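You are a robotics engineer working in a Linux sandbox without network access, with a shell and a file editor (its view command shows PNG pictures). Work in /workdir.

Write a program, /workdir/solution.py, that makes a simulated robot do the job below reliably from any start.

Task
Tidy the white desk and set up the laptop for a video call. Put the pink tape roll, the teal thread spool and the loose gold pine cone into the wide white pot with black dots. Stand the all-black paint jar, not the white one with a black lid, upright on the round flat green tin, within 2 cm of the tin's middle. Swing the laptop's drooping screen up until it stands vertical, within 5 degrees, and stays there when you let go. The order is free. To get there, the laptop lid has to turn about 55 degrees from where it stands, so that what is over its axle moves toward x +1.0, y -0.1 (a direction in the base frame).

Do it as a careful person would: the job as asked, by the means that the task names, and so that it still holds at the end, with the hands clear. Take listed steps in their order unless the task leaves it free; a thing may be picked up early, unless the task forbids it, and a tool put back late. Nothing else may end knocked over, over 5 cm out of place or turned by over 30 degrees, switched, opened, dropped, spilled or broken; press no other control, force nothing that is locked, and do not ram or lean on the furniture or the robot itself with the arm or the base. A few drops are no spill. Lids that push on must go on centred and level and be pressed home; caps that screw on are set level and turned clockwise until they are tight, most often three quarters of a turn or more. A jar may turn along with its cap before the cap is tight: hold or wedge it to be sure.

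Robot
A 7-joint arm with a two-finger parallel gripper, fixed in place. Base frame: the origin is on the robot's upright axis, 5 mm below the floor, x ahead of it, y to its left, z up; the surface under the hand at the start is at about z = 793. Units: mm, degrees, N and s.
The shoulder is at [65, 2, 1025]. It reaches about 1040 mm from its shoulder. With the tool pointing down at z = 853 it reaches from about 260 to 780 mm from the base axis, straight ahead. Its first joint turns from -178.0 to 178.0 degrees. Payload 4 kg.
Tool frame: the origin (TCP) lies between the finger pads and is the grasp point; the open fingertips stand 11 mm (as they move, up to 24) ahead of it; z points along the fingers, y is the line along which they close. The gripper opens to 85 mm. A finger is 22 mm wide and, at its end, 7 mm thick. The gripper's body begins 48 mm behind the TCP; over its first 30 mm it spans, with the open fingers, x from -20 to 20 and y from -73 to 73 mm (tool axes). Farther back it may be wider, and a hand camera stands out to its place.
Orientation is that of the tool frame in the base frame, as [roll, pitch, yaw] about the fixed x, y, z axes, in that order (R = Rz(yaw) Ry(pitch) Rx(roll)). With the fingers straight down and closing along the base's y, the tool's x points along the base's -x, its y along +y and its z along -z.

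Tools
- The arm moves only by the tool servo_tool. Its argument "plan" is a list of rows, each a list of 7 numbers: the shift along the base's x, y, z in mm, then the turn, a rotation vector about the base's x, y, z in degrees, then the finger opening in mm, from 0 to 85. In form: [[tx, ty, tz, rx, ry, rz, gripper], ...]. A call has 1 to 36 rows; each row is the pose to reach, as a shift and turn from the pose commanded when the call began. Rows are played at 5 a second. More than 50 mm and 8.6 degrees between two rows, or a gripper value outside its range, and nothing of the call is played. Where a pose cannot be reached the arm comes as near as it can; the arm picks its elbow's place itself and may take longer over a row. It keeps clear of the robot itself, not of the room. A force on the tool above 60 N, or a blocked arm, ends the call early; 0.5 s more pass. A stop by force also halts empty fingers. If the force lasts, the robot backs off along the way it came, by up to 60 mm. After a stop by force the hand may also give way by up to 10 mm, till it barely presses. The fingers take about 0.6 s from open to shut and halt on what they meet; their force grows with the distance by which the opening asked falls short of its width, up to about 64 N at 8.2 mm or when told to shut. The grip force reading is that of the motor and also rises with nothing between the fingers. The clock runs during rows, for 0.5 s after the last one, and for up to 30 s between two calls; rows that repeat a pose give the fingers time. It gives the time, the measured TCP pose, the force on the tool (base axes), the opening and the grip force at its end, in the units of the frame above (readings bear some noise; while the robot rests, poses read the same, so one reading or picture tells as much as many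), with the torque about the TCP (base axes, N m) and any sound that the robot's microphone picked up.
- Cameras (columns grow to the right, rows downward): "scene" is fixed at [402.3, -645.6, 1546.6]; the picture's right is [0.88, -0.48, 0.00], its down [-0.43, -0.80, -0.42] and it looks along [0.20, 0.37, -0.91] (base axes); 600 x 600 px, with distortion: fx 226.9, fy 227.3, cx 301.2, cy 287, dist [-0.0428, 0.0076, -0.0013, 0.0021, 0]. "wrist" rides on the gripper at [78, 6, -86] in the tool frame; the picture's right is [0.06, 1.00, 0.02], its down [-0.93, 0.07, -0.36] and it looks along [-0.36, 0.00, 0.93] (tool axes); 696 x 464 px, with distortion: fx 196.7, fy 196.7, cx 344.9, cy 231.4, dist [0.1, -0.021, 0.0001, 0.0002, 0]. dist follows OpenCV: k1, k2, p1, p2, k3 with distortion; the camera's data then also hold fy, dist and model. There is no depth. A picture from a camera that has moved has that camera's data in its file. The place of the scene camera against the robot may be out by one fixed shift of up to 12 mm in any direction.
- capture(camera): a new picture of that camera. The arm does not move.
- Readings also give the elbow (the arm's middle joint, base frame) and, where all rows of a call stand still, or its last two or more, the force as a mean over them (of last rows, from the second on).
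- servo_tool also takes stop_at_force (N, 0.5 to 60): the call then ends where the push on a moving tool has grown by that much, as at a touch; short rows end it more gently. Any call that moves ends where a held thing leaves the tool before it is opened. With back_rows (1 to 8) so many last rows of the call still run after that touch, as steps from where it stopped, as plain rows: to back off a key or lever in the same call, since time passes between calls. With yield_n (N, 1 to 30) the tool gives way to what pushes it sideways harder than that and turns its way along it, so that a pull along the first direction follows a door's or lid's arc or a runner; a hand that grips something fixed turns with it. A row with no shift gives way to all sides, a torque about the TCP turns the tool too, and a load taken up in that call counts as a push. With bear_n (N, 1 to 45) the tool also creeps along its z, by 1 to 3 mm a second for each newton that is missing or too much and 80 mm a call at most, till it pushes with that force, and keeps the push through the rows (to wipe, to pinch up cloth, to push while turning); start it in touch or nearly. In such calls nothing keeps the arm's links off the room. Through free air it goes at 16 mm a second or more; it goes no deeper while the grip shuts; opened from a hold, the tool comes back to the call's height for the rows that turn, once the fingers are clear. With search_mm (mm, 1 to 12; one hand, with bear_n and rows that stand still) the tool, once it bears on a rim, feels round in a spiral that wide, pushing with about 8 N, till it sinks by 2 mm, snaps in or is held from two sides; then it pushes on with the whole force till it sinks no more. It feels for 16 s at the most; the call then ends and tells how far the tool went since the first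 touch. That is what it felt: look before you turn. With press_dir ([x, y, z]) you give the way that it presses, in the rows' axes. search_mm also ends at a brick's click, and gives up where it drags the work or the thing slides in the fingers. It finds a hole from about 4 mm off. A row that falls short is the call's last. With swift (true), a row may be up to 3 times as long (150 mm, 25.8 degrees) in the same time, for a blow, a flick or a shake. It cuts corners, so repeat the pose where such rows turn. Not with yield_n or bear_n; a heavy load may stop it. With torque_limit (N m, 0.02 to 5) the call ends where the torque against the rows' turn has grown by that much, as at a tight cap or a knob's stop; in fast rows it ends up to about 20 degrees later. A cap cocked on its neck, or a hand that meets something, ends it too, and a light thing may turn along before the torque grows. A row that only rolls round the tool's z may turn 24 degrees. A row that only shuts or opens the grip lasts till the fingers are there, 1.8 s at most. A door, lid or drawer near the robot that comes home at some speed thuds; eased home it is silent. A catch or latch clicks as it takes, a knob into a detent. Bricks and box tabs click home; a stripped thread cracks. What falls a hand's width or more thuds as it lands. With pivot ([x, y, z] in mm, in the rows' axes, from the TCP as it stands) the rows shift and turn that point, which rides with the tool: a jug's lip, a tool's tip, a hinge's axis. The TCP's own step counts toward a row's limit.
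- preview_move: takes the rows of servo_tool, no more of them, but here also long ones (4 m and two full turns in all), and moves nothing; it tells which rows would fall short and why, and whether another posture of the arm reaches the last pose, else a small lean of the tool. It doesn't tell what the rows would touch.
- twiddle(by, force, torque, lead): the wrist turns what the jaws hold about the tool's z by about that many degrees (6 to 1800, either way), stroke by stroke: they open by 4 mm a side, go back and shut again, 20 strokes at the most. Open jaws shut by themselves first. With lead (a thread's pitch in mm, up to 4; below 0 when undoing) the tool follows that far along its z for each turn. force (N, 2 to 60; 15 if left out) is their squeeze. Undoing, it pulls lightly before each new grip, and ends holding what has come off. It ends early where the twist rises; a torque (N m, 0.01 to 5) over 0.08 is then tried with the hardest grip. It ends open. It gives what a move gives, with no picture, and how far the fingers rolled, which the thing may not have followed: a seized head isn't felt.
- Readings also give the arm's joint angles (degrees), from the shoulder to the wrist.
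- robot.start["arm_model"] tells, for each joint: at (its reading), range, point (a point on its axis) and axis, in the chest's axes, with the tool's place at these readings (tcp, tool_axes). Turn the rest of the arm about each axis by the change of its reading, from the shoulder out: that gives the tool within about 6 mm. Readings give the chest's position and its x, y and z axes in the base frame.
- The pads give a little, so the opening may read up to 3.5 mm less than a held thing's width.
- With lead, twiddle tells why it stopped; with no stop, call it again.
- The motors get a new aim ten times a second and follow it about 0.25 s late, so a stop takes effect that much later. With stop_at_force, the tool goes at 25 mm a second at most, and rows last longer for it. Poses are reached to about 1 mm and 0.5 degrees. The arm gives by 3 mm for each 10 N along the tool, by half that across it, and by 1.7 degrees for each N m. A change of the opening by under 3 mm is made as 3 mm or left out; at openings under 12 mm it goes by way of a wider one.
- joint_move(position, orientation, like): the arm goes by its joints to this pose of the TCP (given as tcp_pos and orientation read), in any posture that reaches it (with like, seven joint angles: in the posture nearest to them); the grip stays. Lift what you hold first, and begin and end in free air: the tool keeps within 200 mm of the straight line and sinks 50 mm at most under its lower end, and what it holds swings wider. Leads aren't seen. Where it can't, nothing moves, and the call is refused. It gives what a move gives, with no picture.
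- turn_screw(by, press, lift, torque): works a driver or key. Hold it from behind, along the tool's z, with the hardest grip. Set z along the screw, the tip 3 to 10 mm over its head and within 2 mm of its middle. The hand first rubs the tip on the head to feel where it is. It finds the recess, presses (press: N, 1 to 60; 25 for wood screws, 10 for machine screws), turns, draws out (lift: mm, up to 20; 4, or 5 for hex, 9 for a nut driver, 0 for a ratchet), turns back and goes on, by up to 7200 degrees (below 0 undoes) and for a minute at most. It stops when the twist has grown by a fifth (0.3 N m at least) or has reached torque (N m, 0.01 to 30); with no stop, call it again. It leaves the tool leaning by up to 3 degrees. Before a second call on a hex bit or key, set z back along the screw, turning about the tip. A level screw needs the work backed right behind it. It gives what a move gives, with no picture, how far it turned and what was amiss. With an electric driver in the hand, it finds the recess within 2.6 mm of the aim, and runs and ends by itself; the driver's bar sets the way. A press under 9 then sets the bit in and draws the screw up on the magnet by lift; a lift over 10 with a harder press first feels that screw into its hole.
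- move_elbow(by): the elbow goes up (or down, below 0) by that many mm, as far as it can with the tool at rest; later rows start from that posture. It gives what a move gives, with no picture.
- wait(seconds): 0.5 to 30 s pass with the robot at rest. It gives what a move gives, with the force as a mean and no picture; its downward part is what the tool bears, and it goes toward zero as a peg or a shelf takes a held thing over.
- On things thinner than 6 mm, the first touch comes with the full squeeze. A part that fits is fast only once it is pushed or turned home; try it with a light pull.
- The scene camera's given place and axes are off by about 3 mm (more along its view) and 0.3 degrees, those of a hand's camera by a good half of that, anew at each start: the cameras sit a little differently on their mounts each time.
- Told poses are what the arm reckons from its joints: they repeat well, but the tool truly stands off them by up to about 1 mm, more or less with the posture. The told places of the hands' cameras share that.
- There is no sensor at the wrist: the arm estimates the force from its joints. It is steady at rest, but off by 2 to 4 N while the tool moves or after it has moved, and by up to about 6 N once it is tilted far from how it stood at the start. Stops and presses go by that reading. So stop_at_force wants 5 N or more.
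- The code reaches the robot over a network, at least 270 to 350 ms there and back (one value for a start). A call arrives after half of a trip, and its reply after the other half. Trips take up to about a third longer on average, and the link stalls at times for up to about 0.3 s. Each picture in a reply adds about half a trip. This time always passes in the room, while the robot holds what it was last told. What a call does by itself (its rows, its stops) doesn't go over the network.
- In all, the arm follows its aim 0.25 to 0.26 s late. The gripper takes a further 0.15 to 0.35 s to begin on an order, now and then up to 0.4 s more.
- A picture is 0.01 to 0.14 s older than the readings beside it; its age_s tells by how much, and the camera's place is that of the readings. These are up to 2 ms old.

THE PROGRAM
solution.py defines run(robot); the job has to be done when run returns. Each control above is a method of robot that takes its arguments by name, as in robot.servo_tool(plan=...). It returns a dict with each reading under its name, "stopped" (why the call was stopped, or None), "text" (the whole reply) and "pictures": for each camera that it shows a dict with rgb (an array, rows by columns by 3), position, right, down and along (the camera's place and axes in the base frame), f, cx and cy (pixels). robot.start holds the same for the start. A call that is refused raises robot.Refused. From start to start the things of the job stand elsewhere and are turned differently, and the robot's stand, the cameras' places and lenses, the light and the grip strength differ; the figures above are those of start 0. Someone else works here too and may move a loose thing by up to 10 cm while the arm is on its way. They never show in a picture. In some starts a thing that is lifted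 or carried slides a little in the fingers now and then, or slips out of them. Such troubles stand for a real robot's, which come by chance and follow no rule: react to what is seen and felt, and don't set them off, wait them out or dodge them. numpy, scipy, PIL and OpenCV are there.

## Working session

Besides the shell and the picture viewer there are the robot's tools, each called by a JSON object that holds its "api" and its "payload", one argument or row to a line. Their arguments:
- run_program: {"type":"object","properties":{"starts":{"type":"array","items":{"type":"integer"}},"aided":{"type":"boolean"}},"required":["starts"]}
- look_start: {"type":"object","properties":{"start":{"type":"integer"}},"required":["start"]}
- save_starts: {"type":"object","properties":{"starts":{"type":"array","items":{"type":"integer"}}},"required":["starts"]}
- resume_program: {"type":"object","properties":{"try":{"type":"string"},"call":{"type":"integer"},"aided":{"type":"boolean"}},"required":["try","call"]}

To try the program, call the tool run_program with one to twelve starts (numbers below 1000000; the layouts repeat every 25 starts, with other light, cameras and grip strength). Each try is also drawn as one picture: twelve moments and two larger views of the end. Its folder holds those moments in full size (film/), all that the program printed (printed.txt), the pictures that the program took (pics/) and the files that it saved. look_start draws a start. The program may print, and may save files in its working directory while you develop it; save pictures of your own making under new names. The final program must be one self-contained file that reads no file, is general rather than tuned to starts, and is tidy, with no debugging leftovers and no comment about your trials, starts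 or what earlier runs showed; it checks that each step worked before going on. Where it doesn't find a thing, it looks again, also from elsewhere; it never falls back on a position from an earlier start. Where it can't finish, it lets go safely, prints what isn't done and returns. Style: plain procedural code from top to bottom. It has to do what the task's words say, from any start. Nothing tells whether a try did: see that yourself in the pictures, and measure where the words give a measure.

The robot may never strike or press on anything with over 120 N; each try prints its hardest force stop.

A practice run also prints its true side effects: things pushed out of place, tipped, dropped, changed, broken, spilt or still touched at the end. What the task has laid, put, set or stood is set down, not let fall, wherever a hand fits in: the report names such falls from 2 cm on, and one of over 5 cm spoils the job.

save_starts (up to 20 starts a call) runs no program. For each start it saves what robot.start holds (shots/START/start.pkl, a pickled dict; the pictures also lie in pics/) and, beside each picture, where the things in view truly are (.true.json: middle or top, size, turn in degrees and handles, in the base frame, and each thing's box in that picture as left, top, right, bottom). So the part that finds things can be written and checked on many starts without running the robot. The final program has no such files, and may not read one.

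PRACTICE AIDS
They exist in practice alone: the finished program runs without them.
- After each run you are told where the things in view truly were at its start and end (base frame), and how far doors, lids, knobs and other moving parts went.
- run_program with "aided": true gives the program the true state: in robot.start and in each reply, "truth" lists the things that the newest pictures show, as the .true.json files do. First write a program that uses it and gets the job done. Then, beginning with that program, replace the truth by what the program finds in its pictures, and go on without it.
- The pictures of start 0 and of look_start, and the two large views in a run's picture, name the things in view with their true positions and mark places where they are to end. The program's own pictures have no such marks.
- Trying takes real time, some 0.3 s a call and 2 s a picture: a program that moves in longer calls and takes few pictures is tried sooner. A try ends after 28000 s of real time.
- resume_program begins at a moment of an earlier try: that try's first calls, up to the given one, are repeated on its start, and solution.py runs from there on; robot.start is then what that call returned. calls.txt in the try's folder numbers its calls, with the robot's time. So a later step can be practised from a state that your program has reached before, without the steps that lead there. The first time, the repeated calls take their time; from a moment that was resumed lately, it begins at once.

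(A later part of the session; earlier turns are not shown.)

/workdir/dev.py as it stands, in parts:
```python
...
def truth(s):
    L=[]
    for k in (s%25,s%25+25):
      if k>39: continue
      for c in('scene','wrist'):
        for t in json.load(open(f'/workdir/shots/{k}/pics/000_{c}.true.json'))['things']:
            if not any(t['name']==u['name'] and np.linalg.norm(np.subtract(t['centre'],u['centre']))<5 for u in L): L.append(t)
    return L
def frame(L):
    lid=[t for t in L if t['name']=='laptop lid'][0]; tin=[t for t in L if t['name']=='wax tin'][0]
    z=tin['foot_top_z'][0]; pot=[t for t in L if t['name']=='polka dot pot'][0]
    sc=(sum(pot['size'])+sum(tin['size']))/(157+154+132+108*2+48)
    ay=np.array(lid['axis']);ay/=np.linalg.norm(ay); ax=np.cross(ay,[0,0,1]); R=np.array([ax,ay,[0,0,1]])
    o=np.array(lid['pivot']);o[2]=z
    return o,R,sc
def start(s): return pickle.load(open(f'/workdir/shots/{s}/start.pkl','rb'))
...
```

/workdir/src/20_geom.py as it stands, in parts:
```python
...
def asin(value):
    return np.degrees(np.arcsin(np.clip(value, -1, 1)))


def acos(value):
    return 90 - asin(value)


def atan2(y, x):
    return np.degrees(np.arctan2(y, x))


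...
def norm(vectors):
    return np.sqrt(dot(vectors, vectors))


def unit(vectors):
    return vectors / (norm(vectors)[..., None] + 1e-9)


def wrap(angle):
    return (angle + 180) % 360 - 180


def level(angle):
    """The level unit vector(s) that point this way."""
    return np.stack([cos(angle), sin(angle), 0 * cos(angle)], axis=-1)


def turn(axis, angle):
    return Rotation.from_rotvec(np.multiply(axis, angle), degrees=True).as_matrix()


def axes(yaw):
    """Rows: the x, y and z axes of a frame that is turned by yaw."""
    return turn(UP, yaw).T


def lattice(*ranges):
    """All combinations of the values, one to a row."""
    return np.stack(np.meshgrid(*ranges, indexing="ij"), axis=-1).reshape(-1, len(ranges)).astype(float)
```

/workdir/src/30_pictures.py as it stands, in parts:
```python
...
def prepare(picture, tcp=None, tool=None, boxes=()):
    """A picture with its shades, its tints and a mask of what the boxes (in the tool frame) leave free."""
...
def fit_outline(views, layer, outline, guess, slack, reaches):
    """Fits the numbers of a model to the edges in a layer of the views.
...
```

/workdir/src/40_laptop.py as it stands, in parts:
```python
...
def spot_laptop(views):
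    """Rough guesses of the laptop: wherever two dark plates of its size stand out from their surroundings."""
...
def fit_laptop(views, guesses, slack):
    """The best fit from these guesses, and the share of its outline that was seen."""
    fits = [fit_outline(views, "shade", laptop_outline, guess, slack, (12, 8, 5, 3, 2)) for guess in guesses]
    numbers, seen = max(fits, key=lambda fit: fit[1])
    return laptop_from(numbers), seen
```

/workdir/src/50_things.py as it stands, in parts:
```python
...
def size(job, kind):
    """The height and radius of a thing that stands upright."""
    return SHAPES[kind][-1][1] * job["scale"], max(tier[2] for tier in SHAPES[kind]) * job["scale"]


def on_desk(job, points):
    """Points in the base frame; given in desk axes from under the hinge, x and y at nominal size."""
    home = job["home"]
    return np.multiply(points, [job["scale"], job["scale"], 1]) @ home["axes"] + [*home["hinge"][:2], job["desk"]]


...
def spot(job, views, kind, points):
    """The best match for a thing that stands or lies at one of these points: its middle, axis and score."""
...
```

View /workdir/v/a.png

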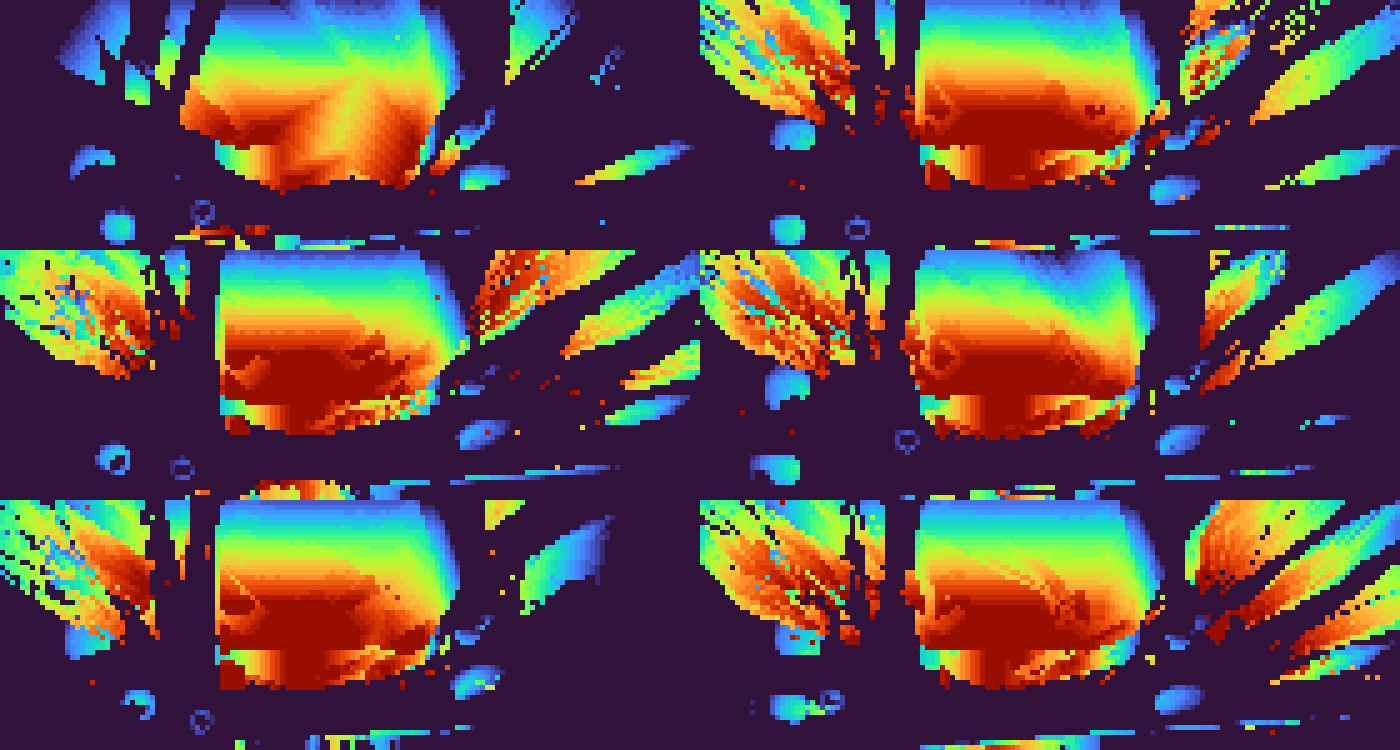

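```bash
cd /workdir && df -h . | tail -1 && ls runs/025_start228/pics | head -8 && python -c "
from lib import *
for s in (0,3,10,20,24):
    st=dev.start(s); m=st['arm_model']; print(st['chest position'],np.array(st['tcp_pos']),np.array(st['joint angles']), [j['point'] for j in m['joints'][:2]] if 'joints' in m else m.keys())
print([j['range'] for j in m['joints']]); print(st.keys())
for s in range(25):
    L=dev.truth(s)
    try: o,R,sc=dev.frame(L)
    except Exception as e: print(s,'x'); continue
    pot=np.array([t for t in L if t['name']=='polka dot pot'][0]['centre'])
    B=sorted([R@(t['centre']-pot) for t in L if t['name'] in('paint brush','ink bottle')],key=lambda p:norm(p[:2]))
    print(s,'%.2f'%sc,(R@(pot-o))[:2].astype(int),int(norm(pot[:2]-[60,0])),[list(map(int,b[:2])) for b in B[:2]])
"
```

```text
/dev/vda        252G  2.0G   80G   3% /
000_scene.json
000_scene.png
000_wrist.json
000_wrist.png
003_wrist.json
003_wrist.png
005_wrist.json
005_wrist.png
[-0.2, -0.1, 1024.9] [ 376.8    3.9 1208.6] [108.5 -22.5  73.5  76.8  22.8 108.5 151.2] dict_keys(['at', 'range', 'point', 'axis', 'slides', 'tcp', 'tool_axes'])
[0.0, 0.0, 1024.9] [ 420.6  155.3 1196.5] [  2.   14.  -30.3  64.6   7.2 103.2 150. ] dict_keys(['at', 'range', 'point', 'axis', 'slides', 'tcp', 'tool_axes'])
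[-0.0, 0.0, 1024.8] [ 335.6 -314.2 1069.1] [ -49.    14.9   -0.1   84.7    0.    80.4 -131.1] dict_keys(['at', 'range', 'point', 'axis', 'slides', 'tcp', 'tool_axes'])
[-0.1, -0.1, 1024.7] [ 422.3 -182.4 1097.1] [   0.8   13.7   36.4   83.5   -8.1   85.4 -144.7] dict_keys(['at', 'range', 'point', 'axis', 'slides', 'tcp', 'tool_axes'])
[0.1, 0.0, 1024.8] [ 372.8  -52.9 1153. ] [-124.3  -28.5  -70.4   85.1  -27.6  103.5 -130.6] dict_keys(['at', 'range', 'point', 'axis', 'slides', 'tcp', 'tool_axes'])Traceback (most recent call last):
  File "<string>", line 5, in <module>
    print([j['range'] for j in m['joints']]); print(st.keys())
                               ~^^^^^^^^^^
KeyError: 'joints'
```

```bash
cd /workdir && python -c "
from lib import *
m=dev.start(0)['arm_model']; print(m['range'], np.array(m['point']))
for s in range(25):
    L=dev.truth(s)
    try: o,R,sc=dev.frame(L)
    except Exception as e: print(s,'x'); continue
    pot=np.array([t for t in L if t['name']=='polka dot pot'][0]['centre'])
    B=sorted([R@(t['centre']-pot) for t in L if t['name'] in('paint brush',)],key=lambda p:norm(p[:2]))
    print(s,'%.2f'%sc,(R@(pot-o))[:2].astype(int),int(norm(pot[:2]-[60,0])),[list(map(int,b[:2])) for b in B[:2]],np.array(dev.start(s)['arm_model']['point'][0]))
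"
```

```text
[[-175.0, 175.0], [-126.0, 126.0], [-175.0, 175.0], [2.0, 145.0], [-175.0, 175.0], [-117.0, 117.0], [-175.0, 175.0]] [[  60.     0.  -128.4]
 [  65.1    1.7    0. ]
 [  96.6  -72.6  194.4]
 [ 118.6 -144.2  391.1]
 [ 288.5  -44.6  459.6]
 [ 376.6    3.8  493.2]
 [ 376.7    3.8  325.8]]
0 1.00 [-278 -475] 777 [] [  60.     0.  -128.4]
1 0.91 [-251 -416] 687 [[128, 57], [132, 74]] [  60.     0.  -128.4]
2 0.98 [-313 -471] 742 [] [  60.     0.  -128.4]
3 0.99 [-226 -453] 764 [] [  60.     0.  -128.4]
4 1.01 [-249 -482] 809 [] [  60.     0.  -128.4]
5 1.02 [-265 -458] 806 [] [  60.     0.  -128.4]
6 0.99 [-258 -480] 782 [] [  60.     0.  -128.4]
7 0.98 [-296 -472] 733 [] [  60.     0.  -128.4]
8 1.01 [-247 -470] 781 [] [  60.     0.  -128.4]
9 1.01 [-299 -488] 775 [] [  60.     0.  -128.4]
10 0.89 [-258 -418] 702 [] [  60.     0.  -128.4]
11 0.92 [-251 -429] 754 [] [  60.     0.  -128.4]
12 0.99 [-220 -449] 743 [] [  60.     0.  -128.4]
13 1.02 [-256 -474] 800 [] [  60.     0.  -128.4]
14 1.02 [-224 -471] 798 [] [  60.     0.  -128.4]
15 0.93 [-187 -427] 761 [[118, 78], [128, 91]] [  60.     0.  -128.4]
16 1.01 [-276 -515] 780 [] [  60.     0.  -128.4]
17 1.02 [-273 -487] 780 [] [  60.     0.  -128.4]
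18 1.01 [-216 -471] 799 [] [  60.     0.  -128.4]
19 0.99 [-289 -479] 759 [] [  60.     0.  -128.4]
20 0.89 [-209 -404] 714 [] [  60.     0.  -128.4]
21 0.99 [-208 -466] 834 [] [  60.     0.  -128.4]
22 0.98 [-236 -465] 798 [] [  60.     0.  -128.4]
23 0.91 [-218 -437] 752 [] [  60.     0.  -128.4]
24 0.91 [-273 -444] 772 [] [  60.     0.  -128.4]
```

```bash
cd /workdir && cat > src/10_head.py <<'E'
"""Tidy the desk and stand the laptop's screen upright.

The program looks over the desk, does one step that is still open, and looks
again, until the pictures show that nothing is left to do.

Lengths are in mm, angles in degrees, forces in N. The sizes of things are
nominal; they are multiplied by a scale that is measured on the laptop.
"Desk axes" and "laptop axes" have x pointing away from the robot, y to the
left and z up.
"""
import cv2
import numpy as np
from scipy.spatial.transform import Rotation

UP = np.array([0.0, 0.0, 1.0])

# The arm
SHOULDER = np.array([60, 1.3, 1025])
UPPER_ARM, FOREARM, HAND_LENGTH = 420.8, 314.4, 309.5
OPEN = 85
TOUCH = 7

# The laptop's plates, from its hinge: near end, far end, half width, lower face, upper face
BASE = (0, 287, 209, -19.5, -6.5)
LID = (1, 284, 209, -3, 3.5)
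SCREEN = (17, 275, 202.7, -2.5, -2.5)
DROOP = 35
HINGE_HEIGHT = 98
DESK_HEIGHT = 788

# The other things as stacks of cylinders: bottom, top, radius
SHAPES = {"tape": [(0, 16, 24)],
          "spool": [(0, 59, 14.5)],
          "cone": [(0, 38, 24), (38, 54, 19), (54, 67, 11)],
          "jar": [(0, 60, 32.5), (60, 79, 29)],
          "white jar": [(60, 79, 29)],
          "tin": [(0, 48, 54)],
          "pot": [(0, 44, 68), (44, 88, 72), (88, 132, 77)]}
TAPE_HOLE = 15
POT_FLOOR, POT_FLOOR_RADIUS, POT_MOUTH_RADIUS = 6, 62.5, 74.5
SMALL_THINGS = ("tape", "spool", "cone")
CARRIED_THINGS = SMALL_THINGS + ("jar",)

# Round edges that give a thing's exact place: height, radius, and 1 where the outside is the lighter side
RINGS = {"jar": [(79, 29, 1)],
         "tin": [(48, 54, 1)],
         "pot": [(132, POT_MOUTH_RADIUS, 1), (132, 78.5, -1), (POT_FLOOR, POT_FLOOR_RADIUS, 1)]}

# The least likeness at which a thing counts as found
LEAST_LIKENESS = {"tape": 0.25, "spool": 0.25, "cone": 0.45, "jar": 0.35, "white jar": 0.3, "tin": 0.35, "pot": 0.2}

# Where the camera is and what it looks at, in desk axes from under the laptop's hinge
VIEWPOINTS = {"far right": ((-440, -300, 400), (-260, -480, 60)),
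              "high right": ((-400, -130, 600), (-140, -130, 190)),
              "high left": ((-400, 300, 600), (-140, 300, 190)),
              "far left": ((-390, 470, 430), (-300, 470, 30)),
              "left": ((-390, 200, 430), (-300, 200, 30))}
E
cat > src/25_arm.py <<'E'

# ---------------------------------------------------------------- the arm

def hand(heading, tilt=0):
    """Tool axes with the camera on the side of the heading and the fingers tilted from straight down toward it."""
    return turn(UP, heading) @ np.diag([1, -1, -1]) @ turn([0, 1, 0], tilt)


def fingertips(gap):
    """How far the fingertips stand ahead of the TCP."""
    return np.sqrt(57.15 ** 2 - (gap / 2 - 5.7) ** 2) - 32.8


def bearing(point):
    return atan2(point[1] - SHOULDER[1], point[0] - SHOULDER[0])


def posture(point, tool):
    """The joint angles for a pose, with the elbow up."""
    wrist = point - HAND_LENGTH * tool[:, 2] - SHOULDER
    span = norm(wrist)
    swing = atan2(wrist[1], wrist[0])
    lean = atan2(norm(wrist[:2]), wrist[2]) - acos((UPPER_ARM ** 2 + span ** 2 - FOREARM ** 2) / (2 * UPPER_ARM * span))
    bend = acos((span ** 2 - UPPER_ARM ** 2 - FOREARM ** 2) / (2 * UPPER_ARM * FOREARM))
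    rest = (turn(UP, swing) @ turn([0, 1, 0], lean + bend)).T @ tool @ np.diag([-1, -1, 1])
    side = 1 if rest[0, 2] >= 0 else -1
    return np.array([swing, lean, 0, bend, -atan2(side * rest[1, 2], side * rest[0, 2]),
                     side * acos(rest[2, 2]), -atan2(side * rest[2, 1], -side * rest[2, 0])])


def reachable(point, tool):
    joints = posture(point, tool)
    return 285 < norm(point - HAND_LENGTH * tool[:, 2] - SHOULDER) < 705 and abs(joints[5]) < 112 and abs(joints[6]) < 160


def note(job, reply):
    """Keeps the readings of a reply; gives why the call was stopped, or None."""
    job["reply"], job["tcp"] = reply, np.array(reply["tcp_pos"], float)
    job["tool"] = Rotation.from_euler("xyz", reply["orientation"], degrees=True).as_matrix()
    return reply.get("stopped")


def play(job, shifts, turns=0, **options):
    """Plays rows of shifts and turns at the opening last asked for."""
    shifts = np.array(shifts, float)
    rows = np.column_stack([shifts, turns + 0 * shifts, np.full(len(shifts), job["gap"])])
    return note(job, job["robot"].servo_tool(plan=rows.tolist(), **options))


def follow(job, poses, **options):
    """Goes through up to 36 poses that lie close together."""
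    turns = Rotation.from_matrix([tool @ job["tool"].T for _, tool in poses]).as_rotvec(degrees=True)
    return play(job, [point - job["tcp"] for point, _ in poses], turns, **options)


def lean_and_heading(point, tool):
    """A tool's lean from straight down (x and y of a rotation vector) and its heading, within the wrist's range."""
    lean = unit(np.cross(tool[:, 2], UP)) * acos(-tool[2, 2])
    upright = turn(lean, -1) @ tool
    outward = bearing(point - HAND_LENGTH * tool[:, 2] / 2)
    return lean + UP * (outward + wrap(atan2(upright[1, 0], upright[0, 0]) - outward))


def glide(job, point, tool, pace, **options):
    """Goes straight toward a pose, by pace mm a row; gives why it stopped on the way, or None."""
    for _ in range(4):
        first, last = lean_and_heading(job["tcp"], job["tool"]), lean_and_heading(point, tool)
        count = int(max(norm(point - job["tcp"]) / pace, (norm((last - first)[:2]) + abs(last - first)[2]) / 8)) + 1
        parts = np.arange(1, count + 1)[:36, None] / count
        tools = [turn(angles * [1, 1, 0], 1) @ hand(angles[2]) for angles in first + parts * (last - first)]
        stopped = follow(job, list(zip(job["tcp"] + parts * (point - job["tcp"]), tools)), **options)
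        if stopped or count <= 36:
            return stopped
    return None


def move(job, point, tool=None, pace=40):
    """Goes straight to a pose through free air."""
    stopped = glide(job, point, job["tool"] if tool is None else tool, pace)
    if stopped or norm(point - job["tcp"]) > 15:
        raise RuntimeError(f"a move ended early ({stopped or 'out of reach'})")


def feel(job, point):
    """Goes slowly toward a point and stops at a touch; gives how far it is short of the point."""
    glide(job, point, job["tool"], 5, stop_at_force=TOUCH)
    return norm(point - job["tcp"])


def take_posture(job, point, tool):
    """Goes by the joints to the elbow-up posture of a pose; gives whether the robot could."""
    try:
        angles = Rotation.from_matrix(tool).as_euler("xyz", degrees=True)
        return not note(job, job["robot"].joint_move(position=point.tolist(), orientation=angles.tolist(),
                                                     like=posture(point, tool).tolist()))
    except job["robot"].Refused:
        return False


def travel(job, point, tool, slack=25):
    """Goes straight to a pose in free air, and puts the elbow back up if it has strayed."""
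    stopped = glide(job, point, tool, 40)
    if stopped:
        raise RuntimeError(f"a move ended early ({stopped})")
    if np.abs(job["reply"]["joint angles"] - posture(point, tool)).max() > slack or norm(point - job["tcp"]) > 5:
        take_posture(job, point, tool)


def set_gap(job, gap):
    job["gap"] = float(np.clip(gap, 0, OPEN))
    play(job, [0 * UP])
E
cat > src/60_looking.py <<'E'

# ---------------------------------------------------------------- looking

def look(job):
    """A new view from the wrist, with the hand and what it holds masked out."""
    half, tips = job["reply"]["finger_gap"] / 2, fingertips(job["reply"]["finger_gap"])
    boxes = [[(-23, -78, -90), (23, 78, -44)]]
    for side in (-1, 1):
        boxes.append([(-14, side * (half - 3), -44), (14, side * (half + 14), tips + 3)])
        boxes.append([(-22, side * (half - 3), -60), (22, side * (half + 36), tips - 40)])
    if job["held"]:
        reach = size(job, job["held"]["kind"])[1] + 4
        boxes.append([(-reach, -reach, -40), (reach, reach, job["held"]["hang"] + 4)])
    return prepare(job["robot"].capture(camera="wrist")["pictures"]["wrist"], job["tcp"], job["tool"], boxes)


def look_from(job, eye, target):
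    sight = np.subtract(target, eye)
    tool = hand(atan2(sight[1], sight[0]), atan2(norm(sight[:2]), -sight[2]) - job["squint"])
    job["gap"] = job["gap"] if job["held"] else OPEN
    travel(job, eye - tool @ job["camera"], tool)
    return look(job)


def look_over(job, *names):
    return [look_from(job, *on_desk(job, VIEWPOINTS[name])) for name in names]


def find_laptop(job):
    """Finds the laptop, and with it the desk's height and axes and the scale of things."""
    views = [prepare(job["robot"].start["pictures"]["scene"]), look(job)]
    for heading in (0, 35, -35):
        eye, target = SHOULDER + 320 * level(heading) + 375 * UP, SHOULDER + 580 * level(heading) - 175 * UP
        take_posture(job, eye - hand(heading, 30) @ job["camera"], hand(heading, 30))
        views.append(look_from(job, eye, target))
        laptop, seen = fit_laptop(views[1:], spot_laptop([views[0], views[-1]]), [30, 30, 30, 8, 0.05, 5])
        if seen > 0.4:
            take_as_home(job, laptop)
            laptop, seen = fit_laptop(views[-1:] + look_over(job, *VIEWPOINTS), [laptop["numbers"]],
                                      [30, 30, 30, 8, 0.05, 10])
            if seen > 0.55:
                return take_as_home(job, laptop)
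    raise RuntimeError("the laptop wasn't found")


def take_as_home(job, laptop):
    job.update(home=laptop, laptop=laptop, scale=laptop["scale"], desk=laptop["hinge"][2] - HINGE_HEIGHT * laptop["scale"])


def measure_laptop(job, views):
    guesses = [[*job["laptop"]["numbers"][:5], angle] for angle in range(30, 101, 5)]
    laptop, seen = fit_laptop(views, guesses, [25, 15, 1, 4, 0.003, 8])
    if seen < 0.5:
        raise RuntimeError("the laptop can't be made out")
    job["laptop"] = laptop


def find(job, views, kind, points):
    """Notes where a thing is, or forgets it if it isn't at any of these points."""
    job["things"].pop(kind, None)
    thing = spot(job, views, kind, points)
    if thing["score"] > LEAST_LIKENESS[kind]:
        job["things"][kind] = thing
    return kind in job["things"]


def survey(job):
    """Looks over the whole desk and finds everything anew."""
    views = look_over(job, *VIEWPOINTS)
    measure_laptop(job, views[1:3])
    left, right = (on_desk(job, lattice(range(-470, 0, 10), span, [0])) for span in (range(0, 620, 10), range(-700, 0, 10)))
    find(job, views[:2], "pot", right)
    for kind in ("tin", "jar", "white jar"):
        find(job, views[1:], kind, left)
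    for kind in SMALL_THINGS:
        if not find(job, views[2:], kind, left):
            find(job, views[:2], kind, right)


def fit_rings(job, views, kind):
    """Finds the exact place of an upright thing from its round edges; gives the share of them that was seen."""
    rings = np.repeat(RINGS[kind], 48, axis=0) * [job["scale"], job["scale"], 1]
    outward = level(7.5 * np.arange(len(rings)))
    points = rings[:, 1:2] * outward + (rings[:, :1] - size(job, kind)[0] / 2) * UP

    def outline(middle, eye):
        return middle + points, np.cross(UP, outward), outward * rings[:, 2:], np.ones(len(points))

    thing = job["things"][kind]
    fits = [fit_outline(views, "shade" if kind == "pot" else "colour", outline, thing["middle"] + shift, [8, 8, 1], (8, 5, 3, 2))
            for shift in lattice([-5, 0, 5], [-5, 0, 5], [0])]
    thing["middle"], seen = max(fits, key=lambda fit: fit[1])
    return seen


def look_closely(job, kind):
    """Checks from close by that a thing is still where it was seen, and takes its exact place."""
    views, before = [look(job)], job["things"][kind]
    if kind in RINGS and before["axis"][2]:
        found = fit_rings(job, views, kind) > 0.4
    else:
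        found = find(job, views, kind, before["middle"] + lattice(range(-20, 21, 5), range(-20, 21, 5), [0]))
    if not found or norm(job["things"][kind]["middle"] - before["middle"]) > 18:
        raise RuntimeError(f"the {kind} is no longer where it was seen")
E
cat > src/70_lid.py <<'E'

# ---------------------------------------------------------------- raising the screen

def by_lid(laptop, angle, radius, before):
    """The point this far from the hinge and this far before the screen, for a lid at this angle."""
    local = np.array([-radius * cos(angle) - before * sin(angle), 0, radius * sin(angle) - before * cos(angle)])
    return laptop["hinge"] + local @ laptop["axes"]


def laptop_shift(job):
    """How far the laptop has slid, in desk axes."""
    return job["home"]["axes"] @ (by_lid(job["laptop"], 0, 140, 0) - by_lid(job["home"], 0, 140, 0))


def push_lid(job, goal):
    """Pushes the top of the lid along its arc with the fingertips; gives whether a light push was enough."""
    laptop, radius = job["laptop"], LID[1] * job["scale"] - 14
    angle, tool = laptop["angle"], hand(laptop["yaw"] + 15, 60)
    tip = tool @ [11, 0, fingertips(0)]
    job["gap"] = 0
    travel(job, by_lid(laptop, angle, radius + 60, 16) - tip, tool)
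    follow(job, [(by_lid(laptop, angle, radius + out, before) - tip, tool)
                 for out, before in ((40, 22), (20, 22), (0, 19), (0, 14))])
    stopped = follow(job, [(by_lid(laptop, step, radius, 3.5) - tip, tool) for step in np.linspace(angle - 1, goal, 12)],
                     stop_at_force=9)
    job["push"] = job["reply"]["ft_force"]
    back, _, height = laptop["axes"] @ (job["tcp"] + tip - laptop["hinge"])
    follow(job, [(by_lid(laptop, atan2(height, -back), radius + out, before) - tip, tool)
                 for out, before in ((0, 5), (0, 10), (0, 16), (0, 22), (20, 24), (40, 24), (60, 24), (80, 24))])
    return not stopped


def lever_pitch(angle, foot, clearance=0):
    """The hand's pitch at which the camera's housing is this clear of the lid, with the fingertips on the base."""
    length, offset = 182, 80.6
    return angle + asin((foot * sin(angle) - clearance) / np.hypot(length, offset)) - atan2(offset, length)


def lever_pose(tips, direction, pitch, twist, lean=0):
    tool = turn(level(direction + 90), pitch - 90) @ turn(level(direction), lean) @ hand(direction + twist)
    return tips - fingertips(0) * tool[:, 2], tool


def lever(job, way, direction, swing, pull):
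    """Holds the laptop's base down with the fingertips and swings the hand up about them, which lifts the lid."""
    job["gap"] = 0
    travel(job, *way[0], slack=5)
    if follow(job, way[1:]):
        raise RuntimeError("the hand met something on its way under the lid")
    press = {"bear_n": 44, "press_dir": [0, 0, -1]}
    play(job, [0 * UP] * 8, **press)
    rows = np.arange(1, 37)[:, None]
    play(job, -level(direction) * np.interp(rows, [0, 8, 28, 36], [0, pull, pull, 0.6 * pull]),
         level(direction + 90) * np.interp(rows, [0, 26, 28, 36], [0, swing, swing, swing - 14]),
         pivot=(fingertips(0) * job["tool"][:, 2]).tolist(), **press)
    play(job, 7 * rows[:6] * UP)
    move(job, job["tcp"] + 60 * UP - 70 * level(direction), pace=20)


def lever_from_front(job, twist, clearance, last_pitch):
    """Levers a low lid from the palm rest; the hand slides in under the lid's edge."""
    laptop, scale = job["laptop"], job["scale"]
    foot = laptop["hinge"] + np.array([-172 * scale, 100 * scale, 0]) @ laptop["axes"]
    direction = bearing(foot)
    back = -level(direction) / cos(direction - laptop["yaw"])
    edge = LID[1] * scale * level(laptop["angle"]) - [172 * scale, 11, 0]
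    pitch, depth = atan2(edge[1], edge[0]) - asin(clearance / norm(edge)), np.sqrt(norm(edge) ** 2 - clearance ** 2)
    way = []
    for part in np.linspace(0, 1, 16):
        now = 88 + (pitch - 88) * part ** 1.5
        out, height, _ = edge + level(now - 90) * (clearance + 15 * (1 - part ** 2)) - level(now) * depth * part
        way.append(lever_pose(foot + back * out + UP * (11 + max(height, 0)), direction, now, twist))
    lever(job, way, direction, last_pitch - pitch, 8)
    move(job, job["tcp"] + 150 * UP - 20 * level(direction))


def lever_from_side(job, lag):
    """Levers a steep lid from the strip left of the keys; gives the foot's place and the hand's last pitch."""
    laptop = job["laptop"]
    for foot in range(90, 70, -5):
        tips = laptop["hinge"] + np.array([-foot, 192 * job["scale"] + 6, 11]) @ laptop["axes"]
        last_pitch = lever_pitch(89, foot) + lag
        if reachable(*lever_pose(tips - 15 * laptop["axes"][0] - 15 * UP, laptop["yaw"], last_pitch, 50, 18)):
            break
    pitch = lever_pitch(laptop["angle"], foot, 16)
    way = [lever_pose(tips + part * (80 * UP - 120 * laptop["axes"][0]), laptop["yaw"], pitch, 50, 18)
           for part in np.linspace(1, 0, 10)]
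    lever(job, way, laptop["yaw"], last_pitch - pitch, 15)
    return foot, last_pitch


def draw_laptop_near(job, distance):
    """Pinches the lid's edge and draws the laptop square, this far nearer than it first stood."""
    laptop, home = job["laptop"], job["home"]
    radius, angle = LID[1] * job["scale"] - 14, laptop["angle"]
    tool = hand(laptop["yaw"], 90 - angle) @ turn(UP, -90)
    job["gap"] = 50
    travel(job, by_lid(laptop, angle, radius + 80, 0), tool, slack=5)
    move(job, by_lid(laptop, angle, radius, 0), tool, pace=15)
    set_gap(job, 2)
    glide(job, by_lid(home, angle, radius, 0) - distance * home["axes"][0], turn(UP, home["yaw"] - laptop["yaw"]) @ tool, 6)
    set_gap(job, 50)
    move(job, job["tcp"] - 70 * job["tool"][:, 2], pace=20)


def check_lid(job):
    measure_laptop(job, look_over(job, "high right", "high left"))
    return job["laptop"]["angle"]


def raise_screen(job):
    """Pushes the lid up in stages. A hinge so stiff that the laptop would slide or tip is levered instead."""
    angle, lag, drawn = job["laptop"]["angle"], 3, False
    for _ in range(14):
        if angle > 87:
            return
        if not job["stiff"]:
            job["stiff"] = not push_lid(job, angle + 8 if angle < 79 else 90)
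            angle = check_lid(job)
            job["stiff"] |= laptop_shift(job)[0] > 10
        elif angle > 58 and laptop_shift(job)[0] > -20 and not drawn:
            draw_laptop_near(job, 32)
            angle, drawn = check_lid(job), True
        elif laptop_shift(job)[0] > 38:
            raise RuntimeError("the laptop would slide out of its place")
        elif angle < 40:
            reach, foot = np.hypot(208, 38), 172 * job["scale"]
            lever_from_front(job, 130, 60, acos(((LID[1] * job["scale"]) ** 2 - reach ** 2 - foot ** 2) / (2 * reach * foot)) - 7.3)
            angle = check_lid(job)
        elif angle < 58:
            last_pitch = lever_pitch(64, 172 * job["scale"]) + 7
            lever_from_front(job, 50, 91, last_pitch)
            angle = check_lid(job)
            lag = 1.6 * (last_pitch - lever_pitch(angle, 172 * job["scale"]))
        else:
            foot, last_pitch = lever_from_side(job, np.clip(lag, 0, 16))
            angle = check_lid(job)
            lag = last_pitch - lever_pitch(angle, foot)
E
cat > src/80_handling.py <<'E'

# ---------------------------------------------------------------- choosing the hand's pose

def hand_points(job, gap):
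    """Points on the outside of fingers, wrist and camera, in the tool frame."""
    tips = fingertips(gap)
    x, side, z = lattice([-1, 0, 1], [-1, 1], np.arange(tips, -95, -4)).T
    width = np.interp(z, [-95, -72, tips - 55, tips - 37, tips], [45, 64 + gap / 9, gap / 2 + 33, gap / 2 + 15, gap / 2 + 7])
    fingers = np.column_stack([x * np.where(z > tips - 37, 11, 14), side * width, z])
    angle, z = lattice(range(0, 360, 20), range(-80, -200, -20)).T
    return np.vstack([fingers, 42 * level(angle) + z[:, None] * UP, job["camera"] + lattice([-16, 3, 22], [-16, 0, 16], [4, -32])])


def clearance(job, points, without):
    """The least distance from these points to the laptop and the known things."""
    laptop, scale = job["laptop"], job["scale"]
    local = (points - laptop["hinge"]) @ laptop["axes"].T
    distances = []
    for angle, under in ((0, HINGE_HEIGHT), (laptop["angle"], 5)):
        turned = local @ turn([0, 1, 0], angle)
        distances.append(norm(turned - np.clip(turned, [-BASE[1] * scale, -BASE[2] * scale, -under], [0, BASE[2] * scale, 0])))
    for kind, thing in job["things"].items():
        if kind not in without:
            height, radius = size(job, kind)
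            along = (points - thing["middle"]) @ thing["axis"]
            across = norm(points - thing["middle"] - along[:, None] * thing["axis"])
            distances.append(np.maximum(across - radius - 2, np.abs(along) - height / 2))
    return np.min(distances)


def choose_hand(job, point, gap, headings, without):
    """The way to hold the hand at a point that is clearest of things and of the crowded back of the desk.

    Gives its cost and its tool axes."""
    best, body = (np.inf, None), hand_points(job, gap)
    for heading, tilt in lattice(headings, [0] if job["held"] else [0, 15]):
        tool = hand(heading, tilt)
        if reachable(point, tool):
            points = point + body @ tool.T
            cost = (max(0, 22 - clearance(job, points, without)) ** 2 / 4 + tilt
                    + 0.2 * max(0, np.max((points - on_desk(job, [-230, 0, 0])) @ job["home"]["axes"][0]))
                    + 0.03 * abs(wrap(heading - bearing(point))))
            best = min(best, (cost, tool), key=lambda choice: choice[0])
    return best


def plan_grasp(job, kind):
    """How to take a thing: the cost, the tool axes, the TCP's height over the thing's foot and the opening."""
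    thing, (height, radius) = job["things"][kind], size(job, kind)
    if thing["axis"][2]:
        foot, headings = thing["middle"] - UP * height / 2, range(0, 360, 10)
        tips = {"tape": 2, "spool": height - 26, "cone": 10, "jar": height - 50}[kind]
    else:
        foot, headings = thing["middle"] - UP * radius, atan2(thing["axis"][1], thing["axis"][0]) + np.array([0, 180])
        tips = radius - 11
    hang, gap = tips + fingertips(2 * radius), min(2 * radius + (24 if kind == "cone" else 20), OPEN)
    cost, tool = choose_hand(job, foot + UP * hang, gap, headings, [kind])
    return {"cost": cost, "tool": tool, "level": foot[2] + hang, "hang": hang, "gap": gap, "kind": kind}


def plan_pot(job):
    """How to bring the held thing lowest onto a free spot in the pot: tool axes, and the TCP from the pot's middle."""
    scale, pot = job["scale"], job["things"]["pot"]["middle"]
    rim, radius = size(job, "pot")[0] / 2, size(job, job["held"]["kind"])[1]
    sole = radius * level(np.arange(0, 360, 30)) + UP * job["held"]["hang"]
    body = np.vstack([sole, hand_points(job, job["reply"]["finger_gap"] + 9)])
    best = (np.inf, None, None)
    for heading, tilt, ahead in lattice(bearing(pot) + np.arange(-60, 61, 15), range(0, 36, 5), range(-40, 41, 4)):
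        tool = hand(heading, tilt)
        points = ahead * level(heading) + body @ tool.T
        wall = np.interp(norm(points[:, :2]) + 4, np.array([POT_FLOOR_RADIUS, POT_MOUTH_RADIUS, POT_MOUTH_RADIUS + 8]) * scale,
                         [POT_FLOOR * scale - rim, rim, rim + 8])
        offset = ahead * level(heading) + UP * np.max(wall - points[:, 2])
        foot = offset + tool[:, 2] * job["held"]["hang"]
        cost = (foot[2] + 0.1 * tilt + 0.05 * abs(heading - bearing(pot) + 15)
                + sum(max(0, radius + other + 6 - norm((foot - place)[:2])) for place, other in job["filled"]))
        if cost < best[0] and reachable(pot + offset, tool) and reachable(pot + offset + 2 * rim * UP, tool):
            best = (cost, tool, offset)
    if best[1] is None:
        raise RuntimeError("the pot is out of reach")
    return best[1:]


# ---------------------------------------------------------------- handling things

def at_level(point, height):
    return np.array([point[0], point[1], height])


def holding(job):
    return job["reply"]["grip_force"] > 8 and job["reply"]["finger_gap"] > job["gap"] + 1


def pick_up(job, kind):
    """Takes a thing from above, after a last look at it from close by."""
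    grasp = plan_grasp(job, kind)
    tool, radius = grasp["tool"], size(job, kind)[1]
    if tool is None:
        raise RuntimeError(f"the {kind} is out of reach")
    retreat = tool[:, 2] / tool[2, 2] * max(job["desk"] + 125 - grasp["level"], 75)
    hover = at_level(job["things"][kind]["middle"], grasp["level"]) + retreat
    travel(job, hover + 100 * UP, tool)
    move(job, hover, tool)
    look_closely(job, kind)
    point = at_level(job["things"][kind]["middle"], grasp["level"])
    job["gap"] = grasp["gap"]
    move(job, point + retreat, tool)
    if grasp["hang"] < fingertips(2 * radius) + 6:
        if not 1.5 < feel(job, point - 16 * UP) < 21:
            raise RuntimeError(f"the fingers didn't find the ground beside the {kind}")
        move(job, at_level(point, job["tcp"][2] - fingertips(job["gap"]) + grasp["hang"]), tool, pace=3)
    elif feel(job, point) > 4:
        raise RuntimeError(f"the fingers met something over the {kind}")
    for gap in np.arange(2 * radius - 6, radius, -4):
        set_gap(job, gap)
        if job["reply"]["grip_force"] > 35:
            break
    if not holding(job):
        raise RuntimeError(f"the fingers missed the {kind}")
    job["held"] = dict(grasp, point=job["tcp"])
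    move(job, job["tcp"] + 30 * unit(retreat), pace=15)


def set_down(job, point):
    """Lowers the held thing until it stands, about at this place of the TCP, and lets go."""
    feel(job, point - 10 * UP)
    job["held"] = None
    set_gap(job, job["reply"]["finger_gap"] + 18)
    move(job, job["tcp"] + 80 * UP, pace=20)


def put_in_pot(job, kind):
    pick_up(job, kind)
    tool, offset = plan_pot(job)
    hang, height = job["held"]["hang"], job["desk"] + job["held"]["hang"] + size(job, "pot")[0] + 25
    move(job, at_level(job["tcp"], height - 30), pace=25)
    move(job, at_level(by_lid(job["laptop"], 0, BASE[1] * job["scale"] - 50, 0), height - 20), hand(job["home"]["yaw"] - 30), pace=30)
    move(job, at_level(job["things"]["pot"]["middle"] + offset, height), tool, pace=30)
    look_closely(job, "pot")
    pot = job["things"]["pot"]["middle"]
    for tries_left in (2, 1, 0):
        move(job, at_level(pot + offset, height), tool, pace=20)
        short = feel(job, pot + offset)
        if kind != "tape" or short > 25:
            job["filled"].append((offset + hang * tool[:, 2], size(job, kind)[1]))
        if short < 25 or not tries_left or not holding(job):
            break
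        move(job, at_level(job["tcp"], height), pace=20)
        tool, offset = plan_pot(job)
    if job["tcp"][2] > height - 60:
        raise RuntimeError(f"the {kind} didn't go into the pot")
    if short > 2:
        move(job, job["tcp"] + 5 * UP)
    job["held"] = None
    job["potted"].add(kind)
    set_gap(job, job["reply"]["finger_gap"] + 9)
    move(job, at_level(job["tcp"], height + 40), pace=15)


def stand_jar_on_tin(job):
    pick_up(job, "jar")
    rise = UP * (size(job, "tin")[0] / 2 + job["held"]["hang"])
    point = job["things"]["tin"]["middle"] + rise
    tool = choose_hand(job, point, OPEN, range(0, 360, 10), ["jar", "tin"])[1]
    move(job, at_level(job["tcp"], point[2] + 40), pace=20)
    move(job, point + 40 * UP - 25 * tool[:, 0], tool, pace=20)
    look_closely(job, "tin")
    point = job["things"]["tin"]["middle"] + rise
    move(job, point + 25 * UP, tool, pace=10)
    set_down(job, point)
    move(job, job["tcp"] + 80 * UP)


def let_go(job):
    """Puts back what the hand still holds and lifts the hand clear."""
    held = job["held"]
    if held and holding(job):
        height = max(job["tcp"][2], job["desk"] + 160 + held["hang"])
        move(job, at_level(job["tcp"], height), pace=20)
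        move(job, at_level(held["point"], height), held["tool"], pace=30)
        set_down(job, held["point"])
    job["held"] = None
    set_gap(job, job["reply"]["finger_gap"] + 8)
    move(job, at_level(job["tcp"], max(job["tcp"][2], job["desk"] + 230)), pace=20)
E
cat > src/90_main.py <<'E'

# ---------------------------------------------------------------- the job

def open_steps(job):
    """The steps that the last survey shows to be undone."""
    things = job["things"]
    steps = ["screen"] if abs(job["laptop"]["angle"] - 90) > 4 else []
    steps += [kind for kind in SMALL_THINGS if kind in things or kind not in job["potted"]]
    on_tin = "jar" in things and "tin" in things and norm((things["jar"]["middle"] - things["tin"]["middle"])[:2]) < 14
    return steps if on_tin and things["jar"]["axis"][2] else steps + ["jar"]


def effort(job, step):
    """What speaks against doing this step next; infinite if it can't be done."""
    if job["tries"].count(step) >= 4:
        return np.inf
    if step == "screen":
        return 0
    if not {step, "tin" if step == "jar" else "pot"} <= set(job["things"]):
        return np.inf
    return plan_grasp(job, step)["cost"] + 30 * CARRIED_THINGS.index(step) + 20 * job["tries"].count(step)


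def run(robot):
    job = {"robot": robot, "gap": OPEN, "held": None, "stiff": False,
           "things": {}, "potted": set(), "filled": [], "tries": []}
    note(job, robot.start)
    camera = robot.start["pictures"]["wrist"]
    job["camera"], along = (camera["position"] - job["tcp"]) @ job["tool"], camera["along"] @ job["tool"]
    job["squint"] = (atan2(along[0], along[2]) + atan2(0.92 * camera["cy"], camera["fy"]) - 33) / 2
    find_laptop(job)
    steps = ["screen"]
    for _ in range(16):
        step = min(steps, key=lambda step: effort(job, step))
        if effort(job, step) == np.inf:
            break
        job["tries"].append(step)
        try:
            if step == "screen":
                raise_screen(job)
            elif step == "jar":
                stand_jar_on_tin(job)
            else:
                put_in_pot(job, step)
        except (RuntimeError, robot.Refused) as trouble:
            print(f"Trouble with the {step}: {trouble}")
            let_go(job)
        survey(job)
        steps = open_steps(job)
        if not steps:
            break
    print("Not done: " + ", ".join(steps) if steps else "All done.")
E
cat > dbg.py <<'E'


# ======== debug layer
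import pickle as _pk, sys as _sys, traceback as _tb
np.set_printoptions(suppress=True, precision=1, linewidth=200)
_D = {"views": [], "T": [], "log": open("log.txt", "w"), "calls": 0}
_N = {'tape':'paper tape roll','spool':'thread spool','cone':'pine cone','jar':'chalk paint pot','white jar':'chalk paint pot','tin':'wax tin','pot':'polka dot pot'}
def _log(*a, show=False):
    print(*a, file=_D["log"], flush=True)
    if show: print(*a)
def _i(v): return np.round(v).astype(int).tolist()
def _true(kind, near):
    L = [t for t in _D["T"] if t["name"] == _N[kind]]
    return min(L[::-1][:6], key=lambda t: norm(np.array(t["centre"]) - near) // 60) if L else None
def _wrap(name, after):
    f = globals()[name]
    def g(*a, **k):
        r = f(*a, **k); after(r, *a, **k); return r
    globals()[name] = g
class _Robot:
    def __init__(s, r): s.r = r; s.start = r.start; s.Refused = r.Refused
    def __getattr__(s, n):
        def call(**k):
            _D["calls"] += 1
            who = "<".join(f.name for f in _tb.extract_stack()[-2::-1] if f.name not in ("g", "play", "<listcomp>", "follow", "glide"))[:48]
            try: r = getattr(s.r, n)(**k)
            except s.Refused as e: _D["calls"] -= 1; _log("   REFUSED", n, who, str(e)[:150]); raise
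            T = [t for t in r.get("truth") or [] if isinstance(t, dict)]
            _D["T"] += T; _D["last"] = T
            if "tcp_pos" in r: _log("  ", _D["calls"], n[0], who, "t%.0f" % r["t"], _i(r["tcp_pos"]), _i(r["ft_force"]), r["finger_gap"], r["grip_force"], _i(r["joint angles"]), (r["stopped"] or "")[:70], r.get("sound", ""))
            if r.get("stopped") and "as was asked" not in r["stopped"]: print("STOP", _D["calls"], who, r["stopped"][:70])
            return r
        return call
def _prep(v, picture, tcp=None, tool=None, boxes=()):
    p = dict(picture); p["rgb"] = cv2.imencode(".png", np.ascontiguousarray(p["rgb"]))[1]; v["n"] = len(_D["views"])
    j = _D["job"]; _D["views"].append(dict(picture=p, tcp=tcp, tool=tool, boxes=boxes, truth=_D.get("last"), call=_D["calls"], job=_pk.loads(_pk.dumps({k: x for k, x in j.items() if k not in ("robot", "reply")})), who=[f.name for f in _tb.extract_stack()]))
def _note(r, job, reply): _D["job"] = job
def _lap(r, job, *a):
    L = [t for t in _D["T"] if t["name"] == "laptop lid"]; l = job["laptop"]
    s = "lid %.1f %s" % (l["angle"], _i(laptop_shift(job)[:2]))
    if "push" in job: s += " F%.0f" % norm(np.array(job.pop("push")))
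    _D.setdefault("lids", []).append(_D.pop("stroke", "") + s[3:])
    if L: s += " err %.1f %s" % (l["angle"] - L[-1]["now"], _i(l["hinge"] - L[-1]["pivot"]))
    _log(s)
def _err(kind, m):
    t = _true(kind, m); return "" if t is None else "err %s tilt %s" % (_i(m - t["centre"]), t["tilt"])
def _spot(r, job, views, kind, *a, **k):
    _log("spot", kind, [v["n"] for v in views], "%.2f" % r["score"], *((_i(r["middle"]), r["axis"].round(1), _err(kind, r["middle"])) if "middle" in r else ()))
def _rings(r, job, views, kind, *a): _log("rings", kind, [v["n"] for v in views], "%.2f" % r, _i(job["things"][kind]["middle"]), _err(kind, job["things"][kind]["middle"]))
_wrap("prepare", _prep); _wrap("note", _note); _wrap("measure_laptop", _lap); _wrap("take_as_home", _lap); _wrap("spot", _spot); _wrap("fit_rings", _rings)
_wrap("plan_grasp", lambda r, job, kind: _log("grasp", kind, "%.0f" % r["cost"]))
_wrap("plan_pot", lambda r, job: _log("pot plan", _i(lean_and_heading(job["things"]["pot"]["middle"], r[0])), _i(r[1])))
for _n, _c in (("push_lid", "p"), ("lever_from_front", "F"), ("lever_from_side", "S"), ("draw_laptop_near", "D")):
    _wrap(_n, lambda r, *a, _c=_c, **k: _D.update(stroke=_c))
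_run = run
def run(robot):
    try: _run(_Robot(robot))
    finally:
        print(";".join(x for x in _D.get("lids", []) if x[0] != " ").replace(", ", ","), _D["job"]["tries"])
        _pk.dump(_D["views"], open("dump.pkl", "wb"))
E
cat > build.sh <<'E'
#!/bin/bash
# build.sh [extra files]: concatenates src and the extras into solution.py
cd /workdir; python - "$@" <<'P'
import glob,sys
s="\n".join(open(f).read() for f in sorted(glob.glob('src/*.py')))+"".join(open(f).read() for f in sys.argv[1:])
open('solution.py','w').write(s); compile(s,'solution.py','exec'); print(s.count("\n"),'lines')
P
E
chmod +x build.sh; ./build.sh dbg.py
```

```text
1051 lines
```

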